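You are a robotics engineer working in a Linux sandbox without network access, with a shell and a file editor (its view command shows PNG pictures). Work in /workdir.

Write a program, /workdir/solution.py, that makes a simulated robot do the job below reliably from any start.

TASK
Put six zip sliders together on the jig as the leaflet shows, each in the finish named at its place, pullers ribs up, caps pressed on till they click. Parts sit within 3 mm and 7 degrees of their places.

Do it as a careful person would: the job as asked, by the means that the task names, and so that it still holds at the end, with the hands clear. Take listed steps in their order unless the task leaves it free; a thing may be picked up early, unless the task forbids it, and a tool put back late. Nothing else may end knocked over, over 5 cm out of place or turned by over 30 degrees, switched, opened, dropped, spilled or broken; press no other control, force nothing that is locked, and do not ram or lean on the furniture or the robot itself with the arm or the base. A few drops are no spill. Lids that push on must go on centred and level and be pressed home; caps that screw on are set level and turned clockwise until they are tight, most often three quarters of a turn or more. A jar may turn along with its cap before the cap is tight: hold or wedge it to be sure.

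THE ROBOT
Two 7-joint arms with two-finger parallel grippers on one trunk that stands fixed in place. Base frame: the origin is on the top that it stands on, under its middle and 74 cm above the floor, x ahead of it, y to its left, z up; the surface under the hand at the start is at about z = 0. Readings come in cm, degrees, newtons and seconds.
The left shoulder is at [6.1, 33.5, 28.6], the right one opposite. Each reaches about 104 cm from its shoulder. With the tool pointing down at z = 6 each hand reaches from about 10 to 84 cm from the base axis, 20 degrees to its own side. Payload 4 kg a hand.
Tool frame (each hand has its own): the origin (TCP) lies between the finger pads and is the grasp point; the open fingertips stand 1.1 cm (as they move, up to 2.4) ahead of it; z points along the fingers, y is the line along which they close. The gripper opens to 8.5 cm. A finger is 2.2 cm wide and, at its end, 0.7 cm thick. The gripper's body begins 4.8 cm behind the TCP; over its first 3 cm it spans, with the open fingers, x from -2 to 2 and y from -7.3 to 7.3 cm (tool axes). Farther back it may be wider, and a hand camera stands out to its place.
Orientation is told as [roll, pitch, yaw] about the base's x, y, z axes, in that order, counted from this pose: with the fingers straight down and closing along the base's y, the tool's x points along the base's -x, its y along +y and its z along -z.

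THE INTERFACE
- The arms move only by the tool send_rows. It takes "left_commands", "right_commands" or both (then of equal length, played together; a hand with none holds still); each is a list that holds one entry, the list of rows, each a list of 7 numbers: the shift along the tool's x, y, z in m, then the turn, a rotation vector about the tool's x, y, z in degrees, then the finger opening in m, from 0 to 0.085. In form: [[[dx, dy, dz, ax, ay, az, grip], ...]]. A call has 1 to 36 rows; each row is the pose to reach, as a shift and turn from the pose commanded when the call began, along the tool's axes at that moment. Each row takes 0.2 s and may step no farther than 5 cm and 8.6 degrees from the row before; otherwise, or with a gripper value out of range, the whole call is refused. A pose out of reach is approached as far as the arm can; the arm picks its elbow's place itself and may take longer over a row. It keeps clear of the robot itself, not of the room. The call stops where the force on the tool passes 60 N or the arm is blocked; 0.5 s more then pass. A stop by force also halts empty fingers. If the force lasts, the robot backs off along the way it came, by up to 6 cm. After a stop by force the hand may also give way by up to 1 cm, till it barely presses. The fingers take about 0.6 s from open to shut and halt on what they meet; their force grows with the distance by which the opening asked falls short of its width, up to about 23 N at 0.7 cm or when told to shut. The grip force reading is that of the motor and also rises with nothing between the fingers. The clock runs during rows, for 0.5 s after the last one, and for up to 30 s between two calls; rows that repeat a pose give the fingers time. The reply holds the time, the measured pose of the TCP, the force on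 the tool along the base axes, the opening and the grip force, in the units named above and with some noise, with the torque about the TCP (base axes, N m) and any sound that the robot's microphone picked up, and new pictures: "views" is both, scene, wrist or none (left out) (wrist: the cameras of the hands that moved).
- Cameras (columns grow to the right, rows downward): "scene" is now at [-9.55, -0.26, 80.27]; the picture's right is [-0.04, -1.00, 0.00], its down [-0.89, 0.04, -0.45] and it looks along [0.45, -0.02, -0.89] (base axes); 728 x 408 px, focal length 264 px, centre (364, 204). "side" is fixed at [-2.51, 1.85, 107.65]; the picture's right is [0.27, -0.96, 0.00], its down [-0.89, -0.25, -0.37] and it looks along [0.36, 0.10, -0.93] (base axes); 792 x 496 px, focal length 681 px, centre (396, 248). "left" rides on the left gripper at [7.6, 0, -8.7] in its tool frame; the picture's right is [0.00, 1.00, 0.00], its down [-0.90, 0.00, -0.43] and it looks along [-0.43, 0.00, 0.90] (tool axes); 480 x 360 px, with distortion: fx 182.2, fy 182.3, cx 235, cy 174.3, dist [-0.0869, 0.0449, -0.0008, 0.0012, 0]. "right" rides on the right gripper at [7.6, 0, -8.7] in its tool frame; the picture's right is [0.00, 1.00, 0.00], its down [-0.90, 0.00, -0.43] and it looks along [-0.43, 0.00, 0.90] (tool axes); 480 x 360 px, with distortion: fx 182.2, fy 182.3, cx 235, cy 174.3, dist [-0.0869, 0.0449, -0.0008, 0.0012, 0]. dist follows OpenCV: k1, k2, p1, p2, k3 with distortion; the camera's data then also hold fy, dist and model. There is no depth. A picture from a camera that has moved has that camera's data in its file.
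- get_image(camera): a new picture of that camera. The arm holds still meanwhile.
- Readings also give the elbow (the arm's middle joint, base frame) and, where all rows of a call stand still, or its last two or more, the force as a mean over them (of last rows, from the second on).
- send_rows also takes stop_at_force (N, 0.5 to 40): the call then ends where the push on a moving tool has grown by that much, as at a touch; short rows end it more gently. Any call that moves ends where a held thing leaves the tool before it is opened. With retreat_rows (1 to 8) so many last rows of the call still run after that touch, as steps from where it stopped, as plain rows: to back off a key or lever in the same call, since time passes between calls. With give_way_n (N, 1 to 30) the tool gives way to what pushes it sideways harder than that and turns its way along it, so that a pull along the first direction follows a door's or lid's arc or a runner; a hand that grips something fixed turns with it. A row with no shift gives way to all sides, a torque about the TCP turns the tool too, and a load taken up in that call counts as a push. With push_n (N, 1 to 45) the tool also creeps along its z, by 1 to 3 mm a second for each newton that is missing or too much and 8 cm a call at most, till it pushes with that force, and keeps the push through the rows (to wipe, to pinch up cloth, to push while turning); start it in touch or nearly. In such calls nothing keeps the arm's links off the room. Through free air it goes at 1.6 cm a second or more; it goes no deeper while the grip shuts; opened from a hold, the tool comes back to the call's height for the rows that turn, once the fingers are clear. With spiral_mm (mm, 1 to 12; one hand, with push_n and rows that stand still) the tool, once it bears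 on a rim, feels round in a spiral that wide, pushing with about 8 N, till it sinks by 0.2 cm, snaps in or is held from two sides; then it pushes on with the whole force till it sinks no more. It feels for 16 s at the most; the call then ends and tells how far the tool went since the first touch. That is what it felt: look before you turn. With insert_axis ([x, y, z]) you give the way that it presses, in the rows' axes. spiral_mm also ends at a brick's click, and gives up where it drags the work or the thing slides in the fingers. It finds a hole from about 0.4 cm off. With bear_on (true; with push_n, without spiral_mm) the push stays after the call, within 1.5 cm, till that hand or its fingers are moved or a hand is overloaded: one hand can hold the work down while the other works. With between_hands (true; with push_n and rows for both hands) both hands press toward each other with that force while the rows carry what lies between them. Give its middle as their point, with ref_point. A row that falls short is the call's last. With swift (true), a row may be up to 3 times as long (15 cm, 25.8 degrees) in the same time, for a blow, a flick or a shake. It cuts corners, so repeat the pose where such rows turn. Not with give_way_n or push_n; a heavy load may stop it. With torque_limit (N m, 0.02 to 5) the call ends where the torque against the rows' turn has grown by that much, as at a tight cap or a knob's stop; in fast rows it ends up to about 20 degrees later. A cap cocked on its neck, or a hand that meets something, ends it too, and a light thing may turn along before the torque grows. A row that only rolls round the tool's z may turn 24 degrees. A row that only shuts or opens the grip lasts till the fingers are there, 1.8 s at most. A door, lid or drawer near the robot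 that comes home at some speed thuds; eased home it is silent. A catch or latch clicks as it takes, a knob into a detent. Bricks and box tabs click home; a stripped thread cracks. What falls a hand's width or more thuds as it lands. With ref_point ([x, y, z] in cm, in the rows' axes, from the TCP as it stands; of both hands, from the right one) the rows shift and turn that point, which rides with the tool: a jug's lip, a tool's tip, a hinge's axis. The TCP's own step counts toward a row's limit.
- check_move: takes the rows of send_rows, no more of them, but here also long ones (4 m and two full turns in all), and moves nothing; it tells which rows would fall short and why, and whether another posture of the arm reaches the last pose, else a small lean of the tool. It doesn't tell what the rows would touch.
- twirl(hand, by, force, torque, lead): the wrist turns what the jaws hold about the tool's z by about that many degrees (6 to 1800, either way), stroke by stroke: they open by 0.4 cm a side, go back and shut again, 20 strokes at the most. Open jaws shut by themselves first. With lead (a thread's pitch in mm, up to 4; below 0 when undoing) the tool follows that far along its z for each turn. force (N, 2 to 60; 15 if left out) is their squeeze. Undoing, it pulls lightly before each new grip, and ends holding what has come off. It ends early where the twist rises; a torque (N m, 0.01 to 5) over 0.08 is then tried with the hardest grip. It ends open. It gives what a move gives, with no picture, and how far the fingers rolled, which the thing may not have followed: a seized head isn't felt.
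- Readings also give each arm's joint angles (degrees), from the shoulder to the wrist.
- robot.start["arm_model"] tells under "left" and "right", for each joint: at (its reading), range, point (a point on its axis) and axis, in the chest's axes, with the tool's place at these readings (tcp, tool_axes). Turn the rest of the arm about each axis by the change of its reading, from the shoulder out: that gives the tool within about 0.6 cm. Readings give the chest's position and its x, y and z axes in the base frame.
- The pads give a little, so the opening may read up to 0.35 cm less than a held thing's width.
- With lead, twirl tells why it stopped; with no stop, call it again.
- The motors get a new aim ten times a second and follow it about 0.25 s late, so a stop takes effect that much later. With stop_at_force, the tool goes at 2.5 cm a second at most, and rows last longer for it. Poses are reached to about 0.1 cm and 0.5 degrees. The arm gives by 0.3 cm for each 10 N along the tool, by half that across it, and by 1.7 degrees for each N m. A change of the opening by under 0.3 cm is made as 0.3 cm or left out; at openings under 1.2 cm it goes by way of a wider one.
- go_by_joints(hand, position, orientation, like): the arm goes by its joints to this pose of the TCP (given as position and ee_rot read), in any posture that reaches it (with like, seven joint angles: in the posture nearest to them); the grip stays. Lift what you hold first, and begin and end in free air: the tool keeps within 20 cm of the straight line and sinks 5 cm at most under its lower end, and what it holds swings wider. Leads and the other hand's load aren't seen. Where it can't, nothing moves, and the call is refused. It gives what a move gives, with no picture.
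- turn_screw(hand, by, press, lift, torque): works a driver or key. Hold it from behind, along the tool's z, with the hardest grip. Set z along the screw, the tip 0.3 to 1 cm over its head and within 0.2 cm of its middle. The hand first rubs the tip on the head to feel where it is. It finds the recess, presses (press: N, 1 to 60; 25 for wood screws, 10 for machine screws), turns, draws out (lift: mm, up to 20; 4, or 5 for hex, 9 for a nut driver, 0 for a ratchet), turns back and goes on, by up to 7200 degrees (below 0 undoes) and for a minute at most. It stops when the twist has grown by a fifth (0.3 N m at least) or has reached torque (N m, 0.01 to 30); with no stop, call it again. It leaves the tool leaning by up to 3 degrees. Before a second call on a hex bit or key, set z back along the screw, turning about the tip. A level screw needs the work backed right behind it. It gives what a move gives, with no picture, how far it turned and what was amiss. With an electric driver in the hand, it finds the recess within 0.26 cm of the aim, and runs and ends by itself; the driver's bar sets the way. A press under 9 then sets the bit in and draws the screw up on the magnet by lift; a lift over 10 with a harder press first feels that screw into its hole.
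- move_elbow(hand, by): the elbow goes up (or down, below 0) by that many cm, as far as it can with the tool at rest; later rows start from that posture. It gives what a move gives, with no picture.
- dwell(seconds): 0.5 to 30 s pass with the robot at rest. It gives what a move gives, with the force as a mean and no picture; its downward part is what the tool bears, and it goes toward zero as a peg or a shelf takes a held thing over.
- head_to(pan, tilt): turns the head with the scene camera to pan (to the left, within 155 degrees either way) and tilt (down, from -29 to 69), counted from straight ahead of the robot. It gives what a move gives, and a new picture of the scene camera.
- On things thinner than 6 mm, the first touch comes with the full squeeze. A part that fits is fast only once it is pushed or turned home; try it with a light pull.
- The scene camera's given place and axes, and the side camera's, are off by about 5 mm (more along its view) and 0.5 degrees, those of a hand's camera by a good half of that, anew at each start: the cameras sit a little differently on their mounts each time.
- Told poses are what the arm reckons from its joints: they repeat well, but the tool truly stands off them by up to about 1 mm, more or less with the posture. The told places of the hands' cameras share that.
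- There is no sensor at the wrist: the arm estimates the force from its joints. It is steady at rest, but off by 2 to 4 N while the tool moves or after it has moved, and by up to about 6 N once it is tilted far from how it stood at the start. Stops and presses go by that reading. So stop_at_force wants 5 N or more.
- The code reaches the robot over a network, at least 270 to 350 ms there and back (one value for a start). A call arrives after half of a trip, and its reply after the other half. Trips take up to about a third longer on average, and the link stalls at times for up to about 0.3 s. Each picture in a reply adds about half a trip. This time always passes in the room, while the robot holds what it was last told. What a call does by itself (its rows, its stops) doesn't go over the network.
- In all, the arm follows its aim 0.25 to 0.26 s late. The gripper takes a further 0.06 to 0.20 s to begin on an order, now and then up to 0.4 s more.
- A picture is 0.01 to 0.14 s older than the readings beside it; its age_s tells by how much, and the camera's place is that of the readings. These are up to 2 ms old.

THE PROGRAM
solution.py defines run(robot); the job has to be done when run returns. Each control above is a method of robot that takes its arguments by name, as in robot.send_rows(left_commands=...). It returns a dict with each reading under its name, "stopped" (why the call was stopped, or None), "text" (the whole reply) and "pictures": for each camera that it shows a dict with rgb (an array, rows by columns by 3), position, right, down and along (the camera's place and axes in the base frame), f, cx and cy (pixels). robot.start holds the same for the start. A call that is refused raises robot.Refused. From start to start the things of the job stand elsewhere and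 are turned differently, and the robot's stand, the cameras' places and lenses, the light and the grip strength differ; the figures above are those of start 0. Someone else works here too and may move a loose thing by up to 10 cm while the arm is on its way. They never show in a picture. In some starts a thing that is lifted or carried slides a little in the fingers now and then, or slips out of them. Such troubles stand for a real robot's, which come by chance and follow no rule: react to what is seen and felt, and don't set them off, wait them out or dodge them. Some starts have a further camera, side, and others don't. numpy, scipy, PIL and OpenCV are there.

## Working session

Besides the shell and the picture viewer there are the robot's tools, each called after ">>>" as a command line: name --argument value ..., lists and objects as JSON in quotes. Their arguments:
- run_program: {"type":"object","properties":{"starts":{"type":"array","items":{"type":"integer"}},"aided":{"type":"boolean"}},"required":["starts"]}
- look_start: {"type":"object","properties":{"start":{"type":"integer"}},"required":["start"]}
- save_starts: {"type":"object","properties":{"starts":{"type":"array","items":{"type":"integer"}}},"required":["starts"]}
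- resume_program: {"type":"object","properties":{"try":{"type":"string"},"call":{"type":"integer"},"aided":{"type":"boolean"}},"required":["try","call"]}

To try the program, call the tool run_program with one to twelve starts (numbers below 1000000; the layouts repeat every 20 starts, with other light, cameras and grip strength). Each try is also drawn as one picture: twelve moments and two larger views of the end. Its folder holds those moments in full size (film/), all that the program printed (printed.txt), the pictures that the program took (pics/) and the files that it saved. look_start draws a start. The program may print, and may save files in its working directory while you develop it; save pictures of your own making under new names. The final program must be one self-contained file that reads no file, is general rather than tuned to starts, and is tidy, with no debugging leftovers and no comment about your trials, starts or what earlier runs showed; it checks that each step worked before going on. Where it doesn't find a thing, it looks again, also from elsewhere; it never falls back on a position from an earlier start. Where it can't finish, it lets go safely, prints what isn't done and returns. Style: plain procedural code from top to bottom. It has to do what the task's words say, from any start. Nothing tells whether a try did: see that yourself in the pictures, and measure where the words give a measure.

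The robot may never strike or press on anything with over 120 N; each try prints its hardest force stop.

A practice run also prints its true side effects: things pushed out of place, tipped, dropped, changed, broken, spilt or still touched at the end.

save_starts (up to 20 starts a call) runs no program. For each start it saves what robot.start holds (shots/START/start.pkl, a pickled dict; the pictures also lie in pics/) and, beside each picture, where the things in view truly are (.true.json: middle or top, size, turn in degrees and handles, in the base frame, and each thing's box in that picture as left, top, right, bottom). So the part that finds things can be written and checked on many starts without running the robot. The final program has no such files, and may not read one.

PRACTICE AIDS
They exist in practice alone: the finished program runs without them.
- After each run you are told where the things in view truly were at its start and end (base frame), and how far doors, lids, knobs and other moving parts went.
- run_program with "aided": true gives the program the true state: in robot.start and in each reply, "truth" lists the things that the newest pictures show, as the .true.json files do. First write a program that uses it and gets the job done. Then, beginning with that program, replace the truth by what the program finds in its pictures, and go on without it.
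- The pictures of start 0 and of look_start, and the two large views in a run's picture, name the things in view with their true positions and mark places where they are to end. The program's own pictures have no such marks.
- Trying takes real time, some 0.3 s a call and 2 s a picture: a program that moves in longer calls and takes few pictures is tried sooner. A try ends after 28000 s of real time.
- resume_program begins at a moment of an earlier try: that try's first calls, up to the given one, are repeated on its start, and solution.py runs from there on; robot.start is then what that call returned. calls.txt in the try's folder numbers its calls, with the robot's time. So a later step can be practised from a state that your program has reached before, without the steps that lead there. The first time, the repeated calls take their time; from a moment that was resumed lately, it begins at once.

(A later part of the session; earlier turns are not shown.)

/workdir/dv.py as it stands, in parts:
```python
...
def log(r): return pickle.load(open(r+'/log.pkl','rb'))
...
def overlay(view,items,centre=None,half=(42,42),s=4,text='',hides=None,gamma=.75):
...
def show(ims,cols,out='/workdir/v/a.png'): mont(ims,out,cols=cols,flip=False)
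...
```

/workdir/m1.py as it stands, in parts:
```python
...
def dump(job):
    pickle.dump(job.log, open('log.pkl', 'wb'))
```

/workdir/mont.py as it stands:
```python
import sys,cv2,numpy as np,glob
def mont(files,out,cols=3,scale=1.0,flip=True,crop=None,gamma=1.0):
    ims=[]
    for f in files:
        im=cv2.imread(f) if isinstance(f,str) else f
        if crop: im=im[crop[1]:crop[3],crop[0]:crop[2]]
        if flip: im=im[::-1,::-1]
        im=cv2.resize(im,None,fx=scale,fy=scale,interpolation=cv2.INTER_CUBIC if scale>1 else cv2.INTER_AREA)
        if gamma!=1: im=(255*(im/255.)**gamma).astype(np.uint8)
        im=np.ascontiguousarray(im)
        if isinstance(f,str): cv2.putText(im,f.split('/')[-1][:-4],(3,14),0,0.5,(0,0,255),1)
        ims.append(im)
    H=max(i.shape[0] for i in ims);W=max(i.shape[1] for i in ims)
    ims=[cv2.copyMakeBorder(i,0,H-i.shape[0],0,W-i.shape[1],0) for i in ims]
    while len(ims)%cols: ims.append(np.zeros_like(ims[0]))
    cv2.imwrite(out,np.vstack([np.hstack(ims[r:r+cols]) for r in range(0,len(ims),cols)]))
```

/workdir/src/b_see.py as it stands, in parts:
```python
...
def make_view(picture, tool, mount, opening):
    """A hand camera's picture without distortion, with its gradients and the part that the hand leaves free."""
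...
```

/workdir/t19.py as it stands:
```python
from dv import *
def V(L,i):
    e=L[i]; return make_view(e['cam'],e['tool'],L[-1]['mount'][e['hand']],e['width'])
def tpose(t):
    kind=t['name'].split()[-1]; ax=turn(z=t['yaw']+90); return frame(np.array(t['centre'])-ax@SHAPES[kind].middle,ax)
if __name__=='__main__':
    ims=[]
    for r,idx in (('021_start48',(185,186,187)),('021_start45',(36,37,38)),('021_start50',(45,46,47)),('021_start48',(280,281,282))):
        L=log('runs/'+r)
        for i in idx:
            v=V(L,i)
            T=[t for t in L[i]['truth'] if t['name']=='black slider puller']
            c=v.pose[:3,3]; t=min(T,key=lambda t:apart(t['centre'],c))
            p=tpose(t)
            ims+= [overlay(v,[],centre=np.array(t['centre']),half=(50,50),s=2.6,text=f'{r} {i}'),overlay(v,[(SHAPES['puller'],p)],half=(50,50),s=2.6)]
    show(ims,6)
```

```bash
cd /workdir; pkill -f "seq 1 200"; sed -n 50,62p v/mon.txt; grep -n -E "^jig|^PLAN|lost|!!|elbow|joints|JIG" runs/024_start41/printed.txt | cut -c1-190 | sed -n 1,200p | awk 'NR<4 || NR>22'
```

```text
03:30:11
Mem:            3984        2784        1031          13         398        1200
USER       PID %CPU %MEM    VSZ   RSS TTY      STAT START   TIME COMMAND
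03:31:11
Mem:            3984        2840         971          13         403        1144
1:  by joints left [124.8, -18.6, 136.8, 107.2, 14.9, 59.9, -14.2]
34:jig [27.72, -1.43, 1.9] leaflet [-0.4, 2.1, -0.0] ['g', 'b', 's', 'b', 's', 'g'] t 417.2 missing {('cap', 'black'), ('body', 'gold')} 15
35:PLAN t417 c111 0 gold body [18.51, 29.02, 1.68] y172 t0 right w1.7 o3.3 cost 10.0 lean 0 stop [22.13, 12.57, 2.74] y-0 t0
185:PLAN t1243 c403 3 black puller [39.53, 1.2, 1.91] y1 t0 left w1.7 o3.3 cost 12.3 lean 0 FIT
193:PLAN t1278 c418 4 silver puller [39.49, 11.67, 1.89] y2 t0 left w1.7 o3.3 cost 12.3 lean 0 FIT
203:PLAN t1322 c437 5 gold puller [39.47, -4.1, 1.93] y-2 t0 left w1.7 o3.3 cost 12.4 lean 0 FIT
211:PLAN t1356 c452 1 black cap [29.43, -24.05, 1.31] y11 t0 left w0.9 o2.5 cost 1.6 lean 0 FIT
219:PLAN t1404 c478 2 silver cap [18.03, -21.43, 1.3] y-173 t0 left w0.9 o2.5 cost 1.1 lean 0 FIT
285:  elbow left [-4.3, 30.8, -56.8, 137.2, 48.9, 35.1, 68.7]
286:  !! call 635 left [26.18, 17.2, 8.49] aim [26.2, 17.2, 8.5] None ['left hand out of reach, approached as far as the arm can: row 1']
287:  elbow now [37.7, 18.7, -0.5, 138.5, 1.0, 22.8, 121.3]
292:  by joints left [26.4, 22.4, 60.7, 107.0, -21.7, 63.5, 22.8]
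339:  elbow right [36.1, 21.8, 63.9, 138.3, -34.3, 36.3, -25.5]
340:  !! call 747 right [30.99, -38.97, 10.99] aim [31.0, -39.0, 11.1] None ['right hand out of reach, approached as far as the arm can: row 1']
341:  elbow now [21.3, 16.3, 42.6, 138.0, -21.4, 31.2, -41.6]
```

```bash
cd /workdir && sed -n '1,/^jig/p' runs/024_start41/printed.txt | cut -c1-190
```

```text
  by joints left [124.8, -18.6, 136.8, 107.2, 14.9, 59.9, -14.2]
14.0 {'gold': 0.66, 'silver': 0.01, 'black': -0.11}
8.399999999999999 {'gold': -0.18, 'silver': 0.13, 'black': 0.44}
2.8 {'gold': -0.08, 'silver': 0.34, 'black': 0.03}
-2.8 {'gold': -0.18, 'silver': 0.16, 'black': 0.51}
-8.399999999999999 {'gold': -0.03, 'silver': 0.49, 'black': 0.1}
-14.0 {'gold': 0.79, 'silver': 0.08, 'black': 0.0}
  examine p16 [28.5, 38.6] black body [29.03, 37.49, 0.77] y-54 t0 flat s6.4 tr2.1 [0.65, 0.72, 0.74] [-0.1, -1.3] T[b [-0.03, 0.11, 0.03] y-54 t0]
  examine p19 [39.9, 32.4] black body [38.4, 32.11, 1.34] y-158 t31 LEAN s6.3 tr2.1 [0.68, 0.58, 0.58] [-0.1, -1.2] T[b [0.0, 0.09, 0.16] y-152 t30]
  examine p22 [19.5, 29.0] gold body [18.51, 29.02, 1.68] y172 t0 flat s6.4 tr1.8 [0.6, 0.63, 0.38] [1.4, -0.4] T[g [0.09, 0.08, 0.02] y172 t0]
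  examine p25 [31.1, 28.8] None
  examine p25 [32.5, 28.4] None
  examine p28 [26.5, 23.8] silver body [26.59, 22.79, 1.68] y-93 t0 flat s8.1 tr2.2 [0.69, 0.72, 0.61] [-0.0, 0.2] T[s [0.01, -0.09, 0.02] y-93 t0]
  examine p28 [22.1, 23.6] silver body [22.29, 22.5, 1.68] y-89 t0 flat s8.1 tr2.3 [0.68, 0.75, 0.66] [-0.0, 0.2] T[s [0.01, -0.1, 0.02] y-89 t0]
  examine p31 [37.5, 11.4] silver puller [39.49, 11.67, 1.89] y2 t0 flat s11.5 tr2.7 [0.8, 0.65, 0.73] [-0.0, 0.4] T[s [0.01, -0.07, 0.01] y2 t0]
  examine p34 [37.5, 6.2] gold puller [39.47, 6.18, 1.8] y-3 t3 LEAN s5.7 tr1.4 [0.54, 0.52, 0.61] [1.4, -0.1] T[g [0.03, 0.02, 0.1] y-3 t0]
  examine p37 [41.3, 1.2] black puller [39.53, 1.2, 1.91] y1 t0 flat s6.1 tr1.7 [0.49, 0.54, 0.51] [-0.1, -0.8] T[b [-0.03, -0.1, -0.01] y1 t0]
  examine p40 [37.7, -4.0] gold puller [39.47, -4.1, 1.93] y-2 t0 flat s5.7 tr1.3 [0.54, 0.5, 0.57] [1.5, -0.2] T[g [0.03, -0.0, -0.03] y-1 t0]
  examine p43 [37.5, -9.0] silver puller [39.49, -9.09, 1.91] y3 t0 flat s10.9 tr2.6 [0.77, 0.61, 0.77] [-0.0, 0.4] T[s [0.01, -0.11, -0.01] y3 t0]
  examine p46 [38.3, -15.4] black puller [39.53, -14.54, 1.92] y-2 t0 flat s6.2 tr1.7 [0.55, 0.44, 0.52] [-0.1, -1.0] T[b [-0.03, -0.06, -0.02] y-2 t0]
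  examine p49 [17.7, -21.4] silver cap [18.03, -21.43, 1.3] y-173 t0 flat s2.8 tr1.5 [0.49, 0.55, 0.41] [-0.0, 0.2] 
  examine p52 [36.9, -24.0] gold cap [36.87, -23.99, 1.31] y6 t0 flat s2.4 tr1.3 [0.62, 0.6, 0.52] [1.3, -0.2] T[g [0.13, -0.11, -0.01] y7 t0]
  examine p52 [38.7, -27.8] gold cap [38.28, -27.66, 1.3] y-5 t0 flat s2.1 tr1.2 [0.4, 0.52, 0.48] [1.5, -0.4] 
  examine p55 [29.1, -24.4] black cap [29.42, -24.03, 1.3] y11 t0 flat s1.9 tr0.8 [0.46, 0.25, 0.38] [-0.0, -1.0] T[b [0.08, -0.07, -0.0] y11 t0]
  examine p58 [29.5, -31.6] silver cap [30.06, -31.92, 1.3] y-16 t0 flat s2.6 tr1.4 [0.5, 0.51, 0.46] [0.0, 0.2] T[s [0.04, -0.08, -0.0] y163 t0]
  examine p59 [16.1, -34.8] None
  examine p62 [22.1, 21.2] None
  examine p65 [29.9, 36.8] None
  examine p68 [37.5, -9.0] None
  examine p71 [37.5, 11.4] None
  examine p74 [44.5, -34.2] None
  examine p77 [32.5, 28.4] None
  examine p77 [31.1, 28.8] None
jig [27.72, -1.43, 1.9] leaflet [-0.4, 2.1, -0.0] ['g', 'b', 's', 'b', 's', 'g'] t 417.2 missing {('cap', 'black'), ('body', 'gold')} 15
```

```bash
cd /workdir && for s in 46 48; do echo == $s; grep -n -E "^jig|examine|lost|!!|elbow|joints|JIG|again.*None" runs/024_start$s/printed.txt | grep -v -E "tr(1\.[3-9]|[2-9]\.)" | cut -c1-170 | awk '{printf "%s\n",$0}' | sed -e 's/  examine//' | paste -sd'|' | fold -w 4000; done
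```

```text
== 46
20:  elbow right [-23.9, 34.7, -55.9, 135.2, 39.0, 44.3, 56.9]|21:  !! call 77 right [25.82, -27.16, 8.13] aim [25.9, -27.3, 8.2] None ['right hand out of reach, approached as far as the arm can: row 1']|22:  elbow now [-1.0, 24.1, -23.0, 135.9, 15.7, 35.3, 84.8]|23: p55 [33.5, -26.9] black cap [33.14, -26.45, 1.31] y138 t0 flat s1.3 tr0.8 [0.34, 0.41, 0.43] [0.0, -1.0] T[b [-0.04, -0.05, -0.01] y-46 t0]|28: p69 [46.3, -4.3] None|29: p69 [43.3, -4.1] None|30: p72 [24.6, 23.7] None|31: p75 [49.5, -39.1] None|32: p78 [36.5, -22.9] None|33: p81 [36.9, 10.1] None|34: p84 [36.1, -16.7] None|35:jig [32.73, -6.47, 1.9] leaflet [0.3, -0.1, -0.0] ['g', 'b', 's', 'b', 's', 'g'] t 359.9 missing {('cap', 'black')} 17|39:  !! call 122 right [28.51, 7.51, 4.55] aim [28.6, 7.5, 4.5] stopped in row 4 (right hand): the force on the tool changed by as muc []|202:  elbow right [31.1, 19.7, 56.1, 137.6, -28.8, 34.7, -32.2]|203:  !! call 453 right [31.05, -39.0, 11.05] aim [31.0, -39.0, 11.0] None ['right hand out of reach, approached as far as the arm can: row 1']|204:  elbow now [25.0, 17.6, 47.5, 137.5, -23.6, 32.9, -38.6]|205: p200 [33.7, -27.1] black cap [33.05, -26.49, 1.31] y134 t0 flat s1.1 tr0.7 [0.25, 0.36, 0.5] [0.0, -1.0] T[b [0.05, -0.01, -0.01] y-46 t0]|206: p203 [46.9, 8.5] None|207: p203 [43.5, 8.3] None|208: p206 [46.7, -21.7] None|209: p206 [43.5, -21.7] None|210: p209 [49.6, 26.1] None|211: p212 [21.9, -39.5] None|213: p215 [24.7, -24.3] None|214: p215 [24.7, -23.3] None|215: p215 [24.7, -20.5] silver cap [24.61, -20.06, 2.32] y91 t180 LEAN s2.1 tr1.1 [0.4, 0.42, 0.38] [-0.1, 0.0] |217: p218 [24.7, -17.7] None|218: p218 [24.7, -14.9] silver cap [24.58, -15.67, 2.11] y91 t3 LEAN s1.6 tr0.9 [0.7, 0.59, 0.41] [-0.2, 0.0] |219: p221 [24.7, -12.1] None|220: p221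 [24.7, -9.3] None|221: p221 [22.9, -10.1] None|223:  elbow right [31.9, 19.9, 57.6, 138.0, -30.4, 34.7, -30.3]|224:  !! call 495 right [31.02, -38.93, 11.01] aim [31.0, -39.0, 11.0] None ['right hand out of reach, approached as far as the arm can: row 1']|225:  elbow now [-3.0, 14.1, 12.9, 136.9, -6.6, 29.4, -58.9]|226: p234 [24.7, -6.5] silver cap [24.59, -3.49, 2.15] y91 t100 LEAN s2.0 tr1.1 [0.57, 0.65, 0.4] [-0.1, 0.2] |227: p237 [24.7, -0.9] None|228: p237 [24.7, 1.9] None|229: p240 [24.7, 4.7] None|230: p240 [24.7, 7.5] black cap [24.51, 8.03, 2.19] y89 t7 LEAN s1.4 tr0.8 [0.5, 0.56, 0.45] [-0.2, -0.4] |232: p243 [24.7, 10.3] silver cap [24.56, 8.45, 2.31] y90 t0 flat s1.6 tr0.8 [0.48, 0.42, 0.35] [-0.2, -0.2] |233: p243 [24.9, 11.3] None|234: p246 [30.2, -23.3] None|235: p246 [33.0, -23.3] None|240:lost black cap [24.5, 8.0, 2.2]|241: p256 [24.5, 8.0] silver cap [24.7, 6.84, 2.34] y88 t90 LEAN s1.6 tr0.9 [0.45, 0.24, 0.49] [-0.2, -0.1] |242: p256 [27.1, 8.0] None|243: p256 [26.4, 9.9] silver cap [24.73, 7.97, 2.31] y90 t180 LEAN s1.7 tr1.0 [0.32, 0.58, 0.43] [-0.2, -0.0] |244: p256 [24.5, 10.6] None|245: p256 [22.7, 9.9] None|246: p256 [21.9, 8.0] None|247: p256 [22.7, 6.2] None|248: p256 [24.5, 5.4] silver cap [24.7, 6.84, 2.34] y88 t90 LEAN s1.6 tr0.9 [0.45, 0.24, 0.49] [-0.2, -0.1] |249: p256 [26.4, 6.2] silver cap [24.7, 6.84, 2.34] y88 t90 LEAN s1.6 tr0.9 [0.44, 0.22, 0.49] [-0.2, -0.1] |250: p269 [33.7, -27.1] black cap [33.07, -26.48, 1.31] y135 t0 flat s1.2 tr0.8 [0.27, 0.37, 0.5] [0.1, -1.0] T[b [0.03, -0.02, -0.01] y-46 t0]|251: p272 [36.1, -10.9] None|252: p272 [33.0, -12.1] None|253: p272 [35.8, -12.1] None|254: p272 [35.8, -6.5] None|255: p275 [36.1, -5.3] None|256: p275 [33.0, -6.5] None|257: p275 [35.8, -0.9] None|258: p278 [30.2, -17.7] None|259: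 p278 [33.0, -17.7] None|261: p278 [33.0, -14.9] None|262: p281 [30.2, -12.1] None|263: p284 [30.2, -6.5] None|264: p287 [30.2, -0.9] None|265: p287 [33.0, -0.9] None|266: p287 [33.0, 1.9] None|267: p290 [30.2, 4.7] None|268: p290 [33.0, 4.7] None|269: p290 [33.0, 7.5] None|270: p293 [30.2, 10.3] None|271: p293 [33.0, 10.3] None|272: p296 [35.8, -17.7] None|273: p296 [36.1, -16.7] None|274: p299 [35.8, 4.7] None
|275: p302 [35.8, 10.3] None|276: p302 [36.9, 10.1] None|277: p305 [22.2, 26.1] None|289:  again p313 [24.6, -3.5] None|290:lost silver cap [24.6, -3.5, 2.1]|294:  again p317 [24.6, -20.1] None|295:lost silver cap [24.6, -20.1, 2.3]
== 48
14: p37 [37.9, 6.3] gold puller [39.45, 6.06, 1.75] y-3 t2 LEAN s4.8 tr1.1 [0.57, 0.65, 0.43] [1.5, -0.2] T[g [0.05, 0.14, 0.15] y-3 t0]|25:jig [27.76, -1.55, 1.9] leaflet [0.1, 0.1, -0.0] ['g', 'b', 's', 'b', 's', 'g'] t 306.1 missing set() 18|117:  !! call 277 right [23.67, -9.92, 4.57] aim [23.7, -10.0, 4.5] stopped in row 3 (right hand): the force on the tool changed by as muc []|152:  again p143 [28.7, 6.8] None|153:lost black puller [28.7, 6.8, 2.9]|154:  elbow left [113.9, 19.0, 57.7, 121.7, -21.3, 49.7, -103.5]|155:  !! call 341 left [17.89, 2.55, 16.84] aim [17.9, 2.6, 16.8] None ['left hand out of reach, approached as far as the arm can: row 1']|156:  elbow now [107.0, 16.6, 47.8, 121.5, -16.6, 48.2, -109.0]|157: p149 [31.3, 5.3] None|158: p152 [31.5, 10.9] None|160: p155 [28.7, 6.8] None|161: p155 [31.3, 6.8] None|162: p155 [30.5, 8.7] None|163: p155 [28.7, 9.4] gold puller [28.68, 12.31, 3.26] y7 t20 LEAN s3.1 tr0.7 [0.45, 0.41, 0.49] [1.1, -0.0] T[g [0.02, 0.19, -0.06] y1 t0]|164: p155 [26.9, 8.7] None|165: p155 [26.1, 6.8] None|166: p155 [26.9, 5.0] None|167: p155 [28.7, 4.2] None|168: p155 [30.5, 5.0] None|169: p168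 [44.6, -34.3] None|170: p171 [41.3, 10.3] None|171: p174 [31.6, -17.7] None|172: p174 [28.1, -18.3] None|174: p174 [28.1, -15.5] None|175: p174 [30.9, -18.3] None|177: p174 [30.9, -15.5] None|178: p177 [38.4, -16.5] None|179: p177 [41.6, -16.5] None|180:  elbow right [22.5, 38.8, 55.9, 128.8, -33.4, 59.1, -81.1]|181:  !! call 382 right [26.31, -36.77, 8.43] aim [26.3, -36.8, 8.5] None ['right hand out of reach, approached as far as the arm can: row 1']|182:  elbow now [-11.5, 28.7, 6.9, 127.7, -8.9, 48.0, -114.4]|183: p180 [20.0, -40.4] None|184: p183 [44.5, 31.3] None|185: p186 [31.7, 15.3] None|186: p186 [28.0, 15.3] None|187: p186 [30.8, 15.3] None|188: p189 [19.8, -18.4] None|189: p189 [19.8, -15.6] None|190: p189 [19.6, -19.4] None|191: p192 [19.8, -12.8] None|192: p192 [19.8, -10.0] None|193: p195 [19.8, -7.2] None|194: p195 [19.8, -4.4] None|195: p198 [19.8, -1.6] None|196: p198 [19.8, 1.2] None|197: p201 [19.7, 4.0] None|198: p201 [19.7, 6.8] None|199: p204 [19.7, 9.6] None|200: p204 [19.7, 12.4] None|219:  elbow left [36.5, 22.5, 64.6, 137.9, -34.4, 37.2, -25.2]|220:  !! call 448 left [30.96, 39.0, 11.03] aim [31.0, 39.0, 11.1] None ['left hand out of reach, approached as far as the arm can: row 1']|221:  elbow now [20.8, 16.5, 42.0, 137.6, -20.6, 31.8, -42.3]|222: p230 [37.5, 11.3] None|223: p230 [41.1, 10.3] None|224: p233 [19.7, 15.2] None|225: p233 [19.7, 16.4] None|226: p233 [19.7, 12.4] None|227: p236 [25.3, -18.4] None|228: p236 [28.1, -18.3] None|230: p236 [28.1, -15.5] None|231: p239 [25.3, -12.8] None|232: p239 [28.1, -12.7] None|234: p239 [28.1, -9.9] None|235: p242 [25.3, -7.2] None|236: p242 [28.1, -7.1] None|237: p245 [25.3, -1.6] None|238: p245 [28.1, -1.5] None|239: p245 [28.1, 1.3] None|240: p248 [25.2, 4.0] None|241: p248 [28.0, 4.1] black puller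 [28.75, 6.71, 3.54] y-5 t3 LEAN s2.5 tr0.7 [0.32, 0.43, 0.35] [-0.0, -0.9] T[b [0.05, 0.19, -0.34] y-1 t0]|242: p251 [25.2, 9.6] None|243: p251 [28.0, 12.5] None|244: p251 [28.0, 9.7] None|245: p254 [25.2, 15.2] None|246: p254 [28.0, 15.3] None|247: p257 [30.9, -12.7] None|249: p257 [30.9, -9.9] None|250: p257 [31.2, -11.3] None|252: p257 [30.9, -15.5] None|253: p260 [30.9, -7.1] None|255: p260 [30.9, -4.3] None|256: p260 [31.2, -5.9] None|257: p263 [30.9, -1.5] None|258: p263 [31.2, -0.5] None|262:  again p267 [28.7, 6.7] None|263:lost black puller [28.7, 6.7, 3.5]|264: p273 [31.3, 5.3] black puller [28.63, 6.99, 3.43] y2 t2 LEAN s3.9 tr1.1 [0.54, 0.49, 0.4] [0.0, -0.8] T[b [0.07, -0.09, -0.23] y1 t0]
```

```bash
cd /workdir && cat lv.py; python lv.py runs/024_start41 "[23,24,25,59]" "(0,0,480,360)" 1.5 2
```

```text
import sys,pickle,numpy as np,cv2
from mont import mont
L=[e for e in pickle.load(open(sys.argv[1]+'/log.pkl','rb')) if 'cam' in e]
sel=eval(sys.argv[2]) if len(sys.argv)>2 else range(len(L))
crop=eval(sys.argv[3]) if len(sys.argv)>3 else (140,90,340,280)
sc=float(sys.argv[4]) if len(sys.argv)>4 else 2
cols=int(sys.argv[5]) if len(sys.argv)>5 else 4
ims=[]
for i in sel:
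    im=L[i]['cam']['rgb'][crop[1]:crop[3],crop[0]:crop[2],::-1][::-1,::-1]
    im=cv2.resize(np.ascontiguousarray(im),None,fx=sc,fy=sc,interpolation=cv2.INTER_CUBIC)
    im=(255*(im/255.)**0.75).astype(np.uint8)
    t=L[i]['tag']; cv2.putText(im,'%d %s'%(i,t if isinstance(t,str) else t[0]),(3,16),0,0.55,(0,0,255),2)
    ims.append(im)
mont(ims,'v/a.png',cols=cols,flip=False)
```

View /workdir/v/a.png

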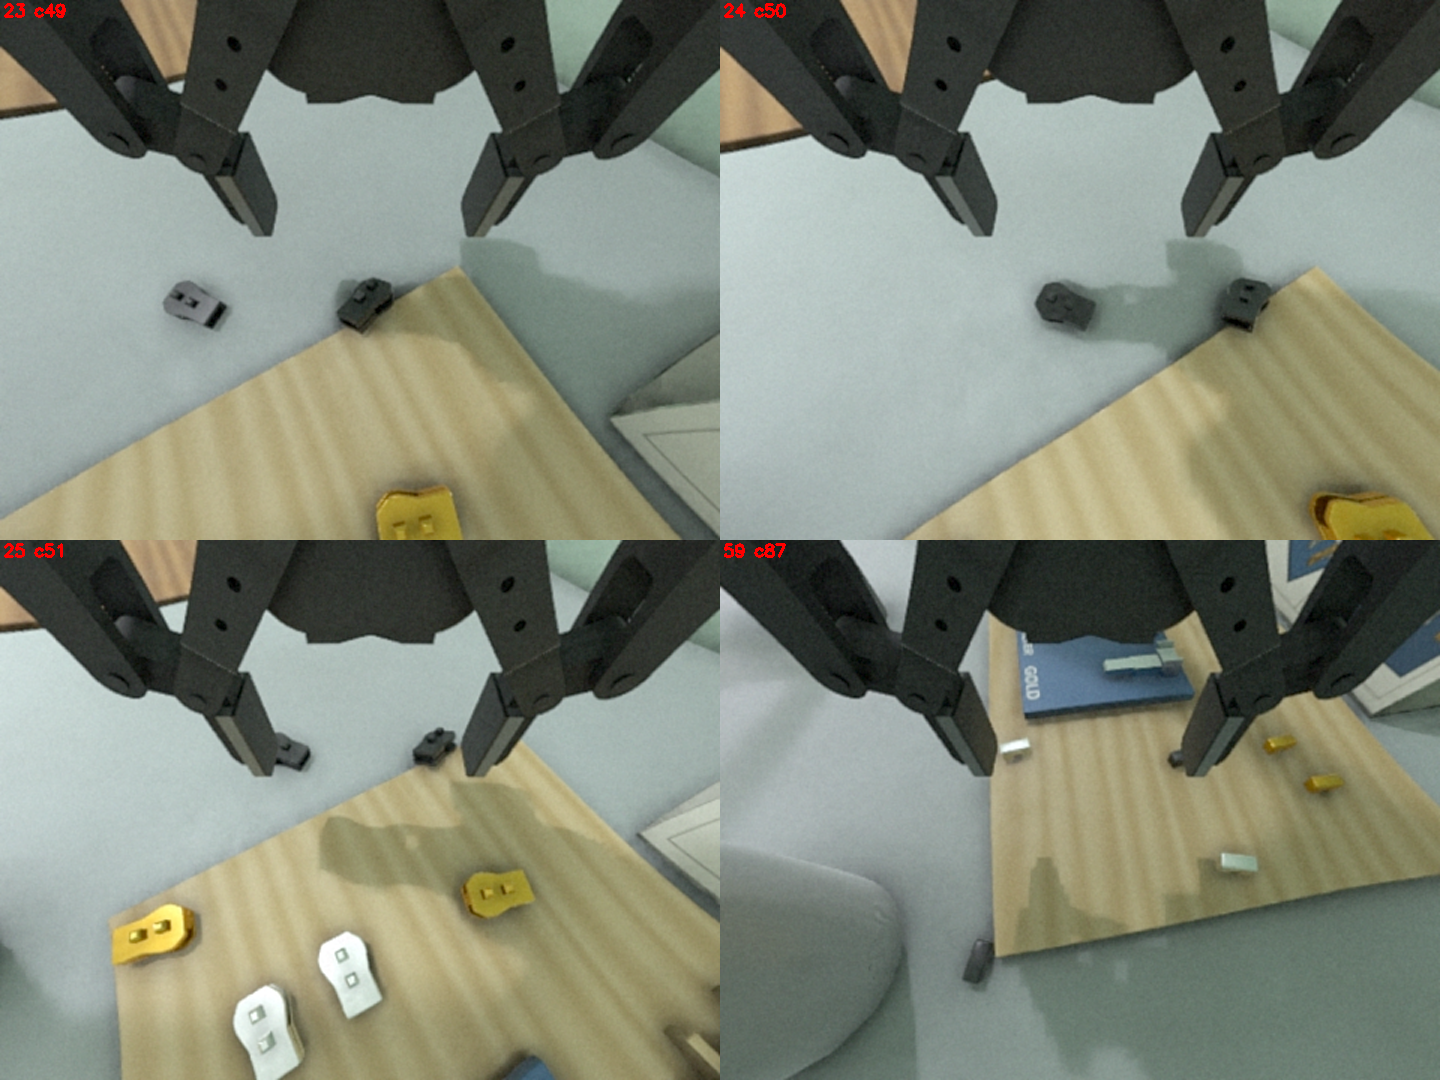

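```bash
cd /workdir && sed -n 140,153p runs/024_start48/printed.txt | cut -c1-200; sed -n 259,275p runs/024_start48/printed.txt | cut -c1-200; cat > t24.py <<'EOF'
from dv import *
def views_of(run,idx):
    L=log(run); J=L[-1]
    return [make_view(L[i]['cam'],L[i]['tool'],J['mount'][L[i]['hand']],L[i]['width']) for i in idx]
if __name__=='__main__':
    ims=[]
    for run,idx,c in [('runs/024_start46',[53,54,55],(33.1,-26.5,1.3)),('runs/024_start41',[53,54,55],(29.5,-24.1,1.3)),('runs/024_start48',[141,142,143],(28.2,6.9,3.2))]:
        for v in views_of(run,idx): ims.append(overlay(v,[],centre=np.array(c),half=(60,45),s=4))
    show(ims,3)
EOF
python t24.py
```

```text
  holder [ 0.05 -0.05 -0.  ] [0.42 0.4  0.32]
PLAN t876 c321 1 black puller [39.41, -14.62, 1.71] y-2 t1 left w1.7 o3.3 cost 8.5 lean 15 FIT
  holder [ 0.02 -0.01 -0.  ] [0.62 0.25 0.4 ]
  seat p138 body [0.01, 0.03, -0.0] [0.0, 0.0, -0.4] s4.6 [0.4, 0.5, 0.65] T[b [-0.03, 0.03, 0.0] y1 t0]
  check 0.04 [0.59]
  shut c328 [39.88, -14.58, 4.17] F [-0.6, -0.3, 1.4] w 1.68 
  in hand p140 [-0.05, -0.01, 0.0] [-0.0, 2.2, -0.0] s2.5 [0.5] T[b [0.18, 0.08, 0.22] y-1 t2]
  laid c334 [29.15, 6.87, 5.74] F [-1.3, 0.9, 4.7] w 1.68 
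  seat p143 puller [0.04, -0.01, -0.23] [1.2, 2.3, -0.9] s5.4 [0.56, 0.53, 0.33] T[b [0.11, 0.06, 0.29] y-1 t0]
  holder [ 0.03 -0.01  0.  ] [0.25 0.34 0.37]
  seat p143 body [0.03, 0.04, -0.0] [-0.0, -0.0, -0.1] s2.9 [0.54, 0.35, 0.49] T[b [0.04, 0.02, 0.0] y0 t0]
  seat p143 puller [0.01, -0.01, -0.22] [1.2, 2.3, -0.9] s5.4 [0.56, 0.53, 0.34] T[b [0.1, 0.06, 0.29] y-1 t0]
  again p143 [28.7, 6.8] None
lost black puller [28.7, 6.8, 2.9]
PLAN t1512 c498 3 black puller [28.75, 6.71, 3.54] y-5 t3 left w1.7 o3.3 cost 13.3 lean 17 FIT
  check 0.17 [0.5]
  shut c503 [29.07, 6.19, 6.07] F [1.4, -1.5, 3.7] w 0.0 
  again p267 [28.7, 6.7] None
lost black puller [28.7, 6.7, 3.5]
  examine p273 [31.3, 5.3] black puller [28.63, 6.99, 3.43] y2 t2 LEAN s3.9 tr1.1 [0.54, 0.49, 0.4] [0.0, -0.8] T[b [0.07, -0.09, -0.23] y1 t0]
PLAN t1563 c514 3 black puller [28.63, 6.99, 3.43] y2 t2 left w1.7 o3.3 cost 18.8 lean 14 FIT
  check 0.04 [0.47]
  shut c519 [28.63, 7.55, 5.42] F [-0.1, 3.3, 4.2] w 1.68 
  in hand p275 [0.34, 0.01, -0.0] [-0.0, 2.3, 0.1] s0.7 [0.32] T[b [0.09, 0.03, 0.17] y-1 t20]
  laid c524 [28.71, -4.35, 5.43] F [0.4, 1.0, 3.4] w 1.68 
  seat p278 puller [0.03, -0.04, -0.2] [1.3, 2.7, 0.1] s7.3 [0.62, 0.56, 0.47] T[b [0.13, 0.09, 0.26] y0 t0]
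  holder [0.03 0.   0.  ] [0.24 0.3  0.4 ]
  seat p278 body [0.02, 0.03, -0.0] [0.0, 0.0, -3.2] s3.0 [0.57, 0.4, 0.42] T[b [0.04, 0.12, 0.0] y0 t0]
PLAN t1599 c529 4 silver puller [39.48, 11.5, 1.92] y2 t0 left w1.7 o3.3 cost 9.0 lean 15 FIT
  holder [ 0.04 -0.02 -0.  ] [0.39 0.38 0.44]
  seat p281 body [-0.09, 0.1, 0.0] [-0.0, -0.0, -0.1] s5.1 [0.58, 0.76, 0.59] T[s [0.14, 0.07, 0.0] y0 t0]
```

View /workdir/v/a.png

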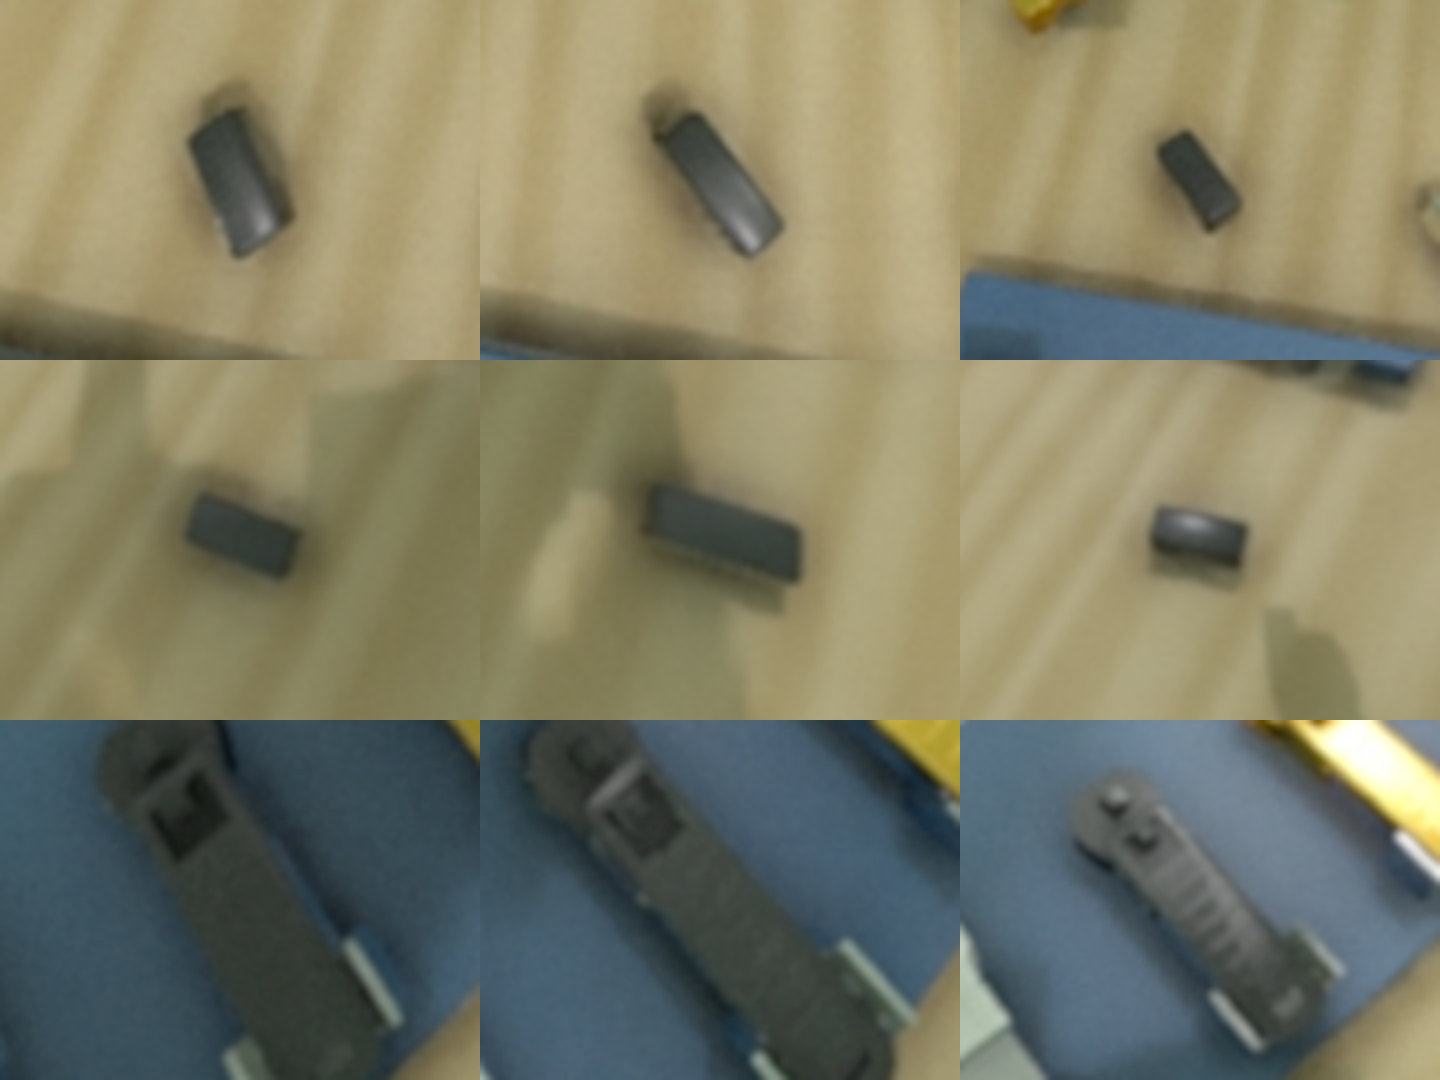

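```bash
cd /workdir && cat bm2.py bm4.py | cut -c1-220; ls -la runs/024_start41/ | head; du -sh runs; df -h /workdir | tail -1
```

```text
"""bm2.py 'python overrides' : scores of true parts and of false spots"""
import sys,collections
exec(open('t19.py').read().split("if __name__")[0].replace("from dv import *",open('dv.py').read()))
C=pickle.load(open('bench2.pkl','rb'))
def job_for(c,skip=None):
    job=fake_job(c['jig'])
    for t in c['truth']:
        if t['tilt']<=5 and t is not skip:
            k=t['name'].split()[-1]; p=tpose(t); x,y,z=undo(c['jig'],t['centre'])
            seated=k=='body' and abs(x+1.75)<.4 and abs(y)<15 and (skip is None or 'body' not in skip['name'] or True)
            job.parts.append(SimpleNamespace(kind=k,pose=p,seated=seated,finish=t['name'].split()[0]))
    note_supports(job); return job
def evaluate(name,neg=True):
    R=collections.defaultdict(list); N=collections.defaultdict(list); rng=np.random.default_rng(0); t0=time.time()
    for ci,c in enumerate(C):
        if not c['pos'] and not (neg and ci%2==0): continue
        views=[make_view(*p) for p in c['pics']]
        for t in c['pos']:
            kind=t['name'].split()[-1]; job=job_for(c,t); true=tpose(t); x,y,z=undo(c['jig'],t['centre'])
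            onjig=-3<x<2 and abs(y)<16
            m=apply(true,SHAPES[kind].middle)
            start=frame(m+rng.normal(0,(.12,.12,.08)),turn(z=rng.normal(0,2)))@frame(-m)@true
            f=fit(SHAPES[kind],start,views,(0.3,0.3,0.2,2,3,5),cover(job,m))
            e=apply(f.pose,SHAPES[kind].middle)-m
            R[(kind,'black' if 'black' in t['name'] else 'light','jig' if onjig else 'loose')].append((f.score/3,np.mean(f.shares),*e,ci))
        if c['neg'] and neg and ci%2==0:
            job=job_for(c)
            for kind in KINDS:
                fs=[settle(job,kind,p,views) for p in search(job,kind,c['c'],views,STEADY_LIES[kind][:1])[:2]]
                fs=[f for f in fs if not overlaps(job,f,None)]
                if fs: f=max(fs,key=lambda f:f.score); N[kind].append((f.score,np.mean(f.shares),ci))
    print('==',name,'%.0fs'%(time.time()-t0))
    for k in sorted(R):
        a=np.array(R[k]); e=a[:,2:5]-np.median(a[:,2:5],0)
        print('%-22s n%3d score %s share %s err sd %s max %s'%(' '.join(k),len(a),np.percentile(a[:,0],(0,10,50)),np.percentile(a[:,1],(0,10,50)),e.std(0),np.abs(e).max(0)))
    for k in N:
        a=np.array(N[k]); o=np.argsort(-a[:,0])[:5]; print('neg',k,len(a),'score',np.percentile(a[:,0],(50,80)),a[o,0],'share',a[o,1],a[o,2].astype(int))
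    sys.stdout.flush()
    return R,N
_mv=make_view
def with_transform(k,chroma,sigma=0.7,g0=2.0,gm=3.0):
    def mv(picture,tool,mount,opening):
        v=_mv(picture,tool,mount,opening)
        mix=np.array([[0.33,0.34,0.33],[0.7*chroma,-0.7*chroma,0.0],[0.45*chroma,0.45*chroma,-0.9*chroma]],np.float32)
        im=cv2.GaussianBlur((np.log(v.rgb+np.float32(k))*np.float32(k+100))@mix.T,(0,0),sigma)
        v.du,v.dv=gradients(im); v.grain=g0+gm*np.median(np.linalg.norm(v.du,axis=2)); return v
    globals()['make_view']=mv
def with_along(span):
    def ne(view, pixels, normals, reach):
        offsets = np.arange(-2.4 * reach - 0.6, 2.4 * reach + 0.9, 0.6)
        spots = pixels[:, None] + offsets[:, None] * normals[:, None]
        side = span*normals[:, None, ::-1]*(1,-1)
        du, dv = [(sample(g, spots)+sample(g, spots+side)+sample(g, spots-side))/3 for g in (view.du, view.dv)]
        nu, nv = normals[:, 0, None, None], normals[:, 1, None, None]
        across, along = np.linalg.norm(du * nu + dv * nv, axis=2), np.linalg.norm(du * nv - dv * nu, axis=2)
        left, mid, right = across[:, :-2], across[:, 1:-1], across[:, 2:]
        where = offsets[1:-1] + 0.3 * np.clip((right - left) / np.maximum(2 * mid - left - right, 1e-6), -1, 1)
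        strength = np.maximum(mid - KA * along[:, 1:-1], 0) * (mid >= left) * (mid >= right)
        merit = strength / (strength + view.grain) * np.exp(-0.5 * (where / reach) ** 2)
        best = np.arange(len(merit)), merit.argmax(1)
        return where[best], merit[best]
    globals()['nearest_edges']=ne
KA=0.8
exec(sys.argv[1])
from dv import *
O=pickle.load(open('/tmp/bm3_0.pkl','rb'))+pickle.load(open('/tmp/bm3_1.pkl','rb'))
print(len(O),'mean time',np.mean([o[4] for o in O]))
ims=[]
def lab(o,f): 
    im=f['im']; 
    for k,t in enumerate(['%d %s %s t%d'%(o[0],f['finish'][0],f['kind'],f['tilt']),'s%.1f %.2f l%.2f'%(f['score'],f['share'],f['low'])]): cv2.putText(im,t,(2,12+13*k),0,.42,(0,0,255),1,cv2.LINE_AA)
    return im
for kind in KINDS:
    P=[o for o in O if o[1] and kind in o[1]['name']]
    good=[o for o in P if o[3] and o[3]['kind']==kind and apart(o[3]['mid'],o[1]['centre'])<.45 and o[3]['finish'] in o[1]['name'] and abs(o[3]['tilt']-o[1]['tilt'])<12]
    a=np.array([(o[3]['score'],o[3]['share'],o[3]['low']) for o in good])
    print(kind,len(P),'good',len(good),np.percentile(a,(0,5,20,50),axis=0).T.round(2).tolist())
    for o in P:
        if not any(o is g for g in good): print('   bad',o[0],o[1]['name'],o[1]['tilt'],rr(o[2],1),o[3] and (o[3]['kind'],o[3]['finish'],round(o[3]['tilt']),rr(o[3]['mid']-o[1]['centre']),round(o[3]['score'],1)))
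    N=sorted([o for o in O if not o[1] and o[3] and o[3]['kind']==kind],key=lambda o:-o[3]['score'])
    ims+=[lab(o,o[3]) for o in N[(12 if kind=='cap' else 0):][:(24 if kind=='cap' else 8)]]
    ims+=[lab(o,o[3]) for o in sorted(good,key=lambda o:o[3]['low'])[:4]]
show(ims,8)
total 234920
drwxr-xr-x  4 agent agent      4096 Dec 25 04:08 .
drwxr-xr-x 46 agent agent      4096 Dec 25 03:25 ..
-rw-r--r--  1 agent agent     17761 Jan  1  1970 calls.txt
drwxr-xr-x  2 agent agent      4096 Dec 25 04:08 film
-rw-r--r--  1 agent agent   1309215 Jan  1  1970 film.png
-rw-r--r--  1 agent agent 239050400 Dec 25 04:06 log.pkl
drwxr-xr-x  2 agent agent     36864 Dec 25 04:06 pics
-rw-r--r--  1 agent agent     22028 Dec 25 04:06 printed.txt
-rw-r--r--  1 agent agent     88699 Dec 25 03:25 solution.py
4.3G	runs
/dev/vda        252G  6.3G   75G   8% /
```

```bash
cd /workdir && cat t19.py | head -20; cat > mkb.py <<'EOF'
"""mkb.py RUNGLOB : one file per look"""
from dv import *
import re
os.makedirs('/workdir/bench',exist_ok=True)
for run in sorted(glob.glob(sys.argv[1])):
    L=log(run); J=L[-1]; txt=open(run+'/printed.txt').read(); looks={}
    for m in re.finditer(r'(examine|again|unpressed) p(\d+) \[([-\d.]+), ([-\d.]+)\] (\S+)',txt): looks.setdefault(int(m[2]),[]).append((m[1],float(m[3]),float(m[4]),m[5]))
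    for m in re.finditer(r'seat p(\d+) (\w+)',txt): looks.setdefault(int(m[1]),[]).append(('seat',m[2]))
    n=0
    for i,what in looks.items():
        es=L[i-2:i+1]
        if len({e['hand'] for e in es})>1 or any(e['width']<8 for e in es) or not es[-1]['truth']: continue
        T={(t['name'],tuple(t['centre'])):t for e in es for t in e['truth'] if 'slider' in t['name']}
        pickle.dump(dict(pics=[(e['cam'],e['tool'],J['mount'][e['hand']],e['width']) for e in es],truth=list(T.values()),jig=J['jig'],what=what),open('bench/%s_%03d.pkl'%(run.split('/')[-1],i),'wb')); n+=1
    print(run,n); del L
EOF
python mkb.py 'runs/024_*'; du -sh bench
```

```text
from dv import *
def V(L,i):
    e=L[i]; return make_view(e['cam'],e['tool'],L[-1]['mount'][e['hand']],e['width'])
def tpose(t):
    kind=t['name'].split()[-1]; ax=turn(z=t['yaw']+90); return frame(np.array(t['centre'])-ax@SHAPES[kind].middle,ax)
if __name__=='__main__':
    ims=[]
    for r,idx in (('021_start48',(185,186,187)),('021_start45',(36,37,38)),('021_start50',(45,46,47)),('021_start48',(280,281,282))):
        L=log('runs/'+r)
        for i in idx:
            v=V(L,i)
            T=[t for t in L[i]['truth'] if t['name']=='black slider puller']
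            c=v.pose[:3,3]; t=min(T,key=lambda t:apart(t['centre'],c))
            p=tpose(t)
            ims+= [overlay(v,[],centre=np.array(t['centre']),half=(50,50),s=2.6,text=f'{r} {i}'),overlay(v,[(SHAPES['puller'],p)],half=(50,50),s=2.6)]
    show(ims,6)
runs/024_start41 111
runs/024_start43 70
runs/024_start45 56
runs/024_start46 83
runs/024_start47 46
runs/024_start48 78
runs/024_start49 47
runs/024_start50 45
798M	bench
```

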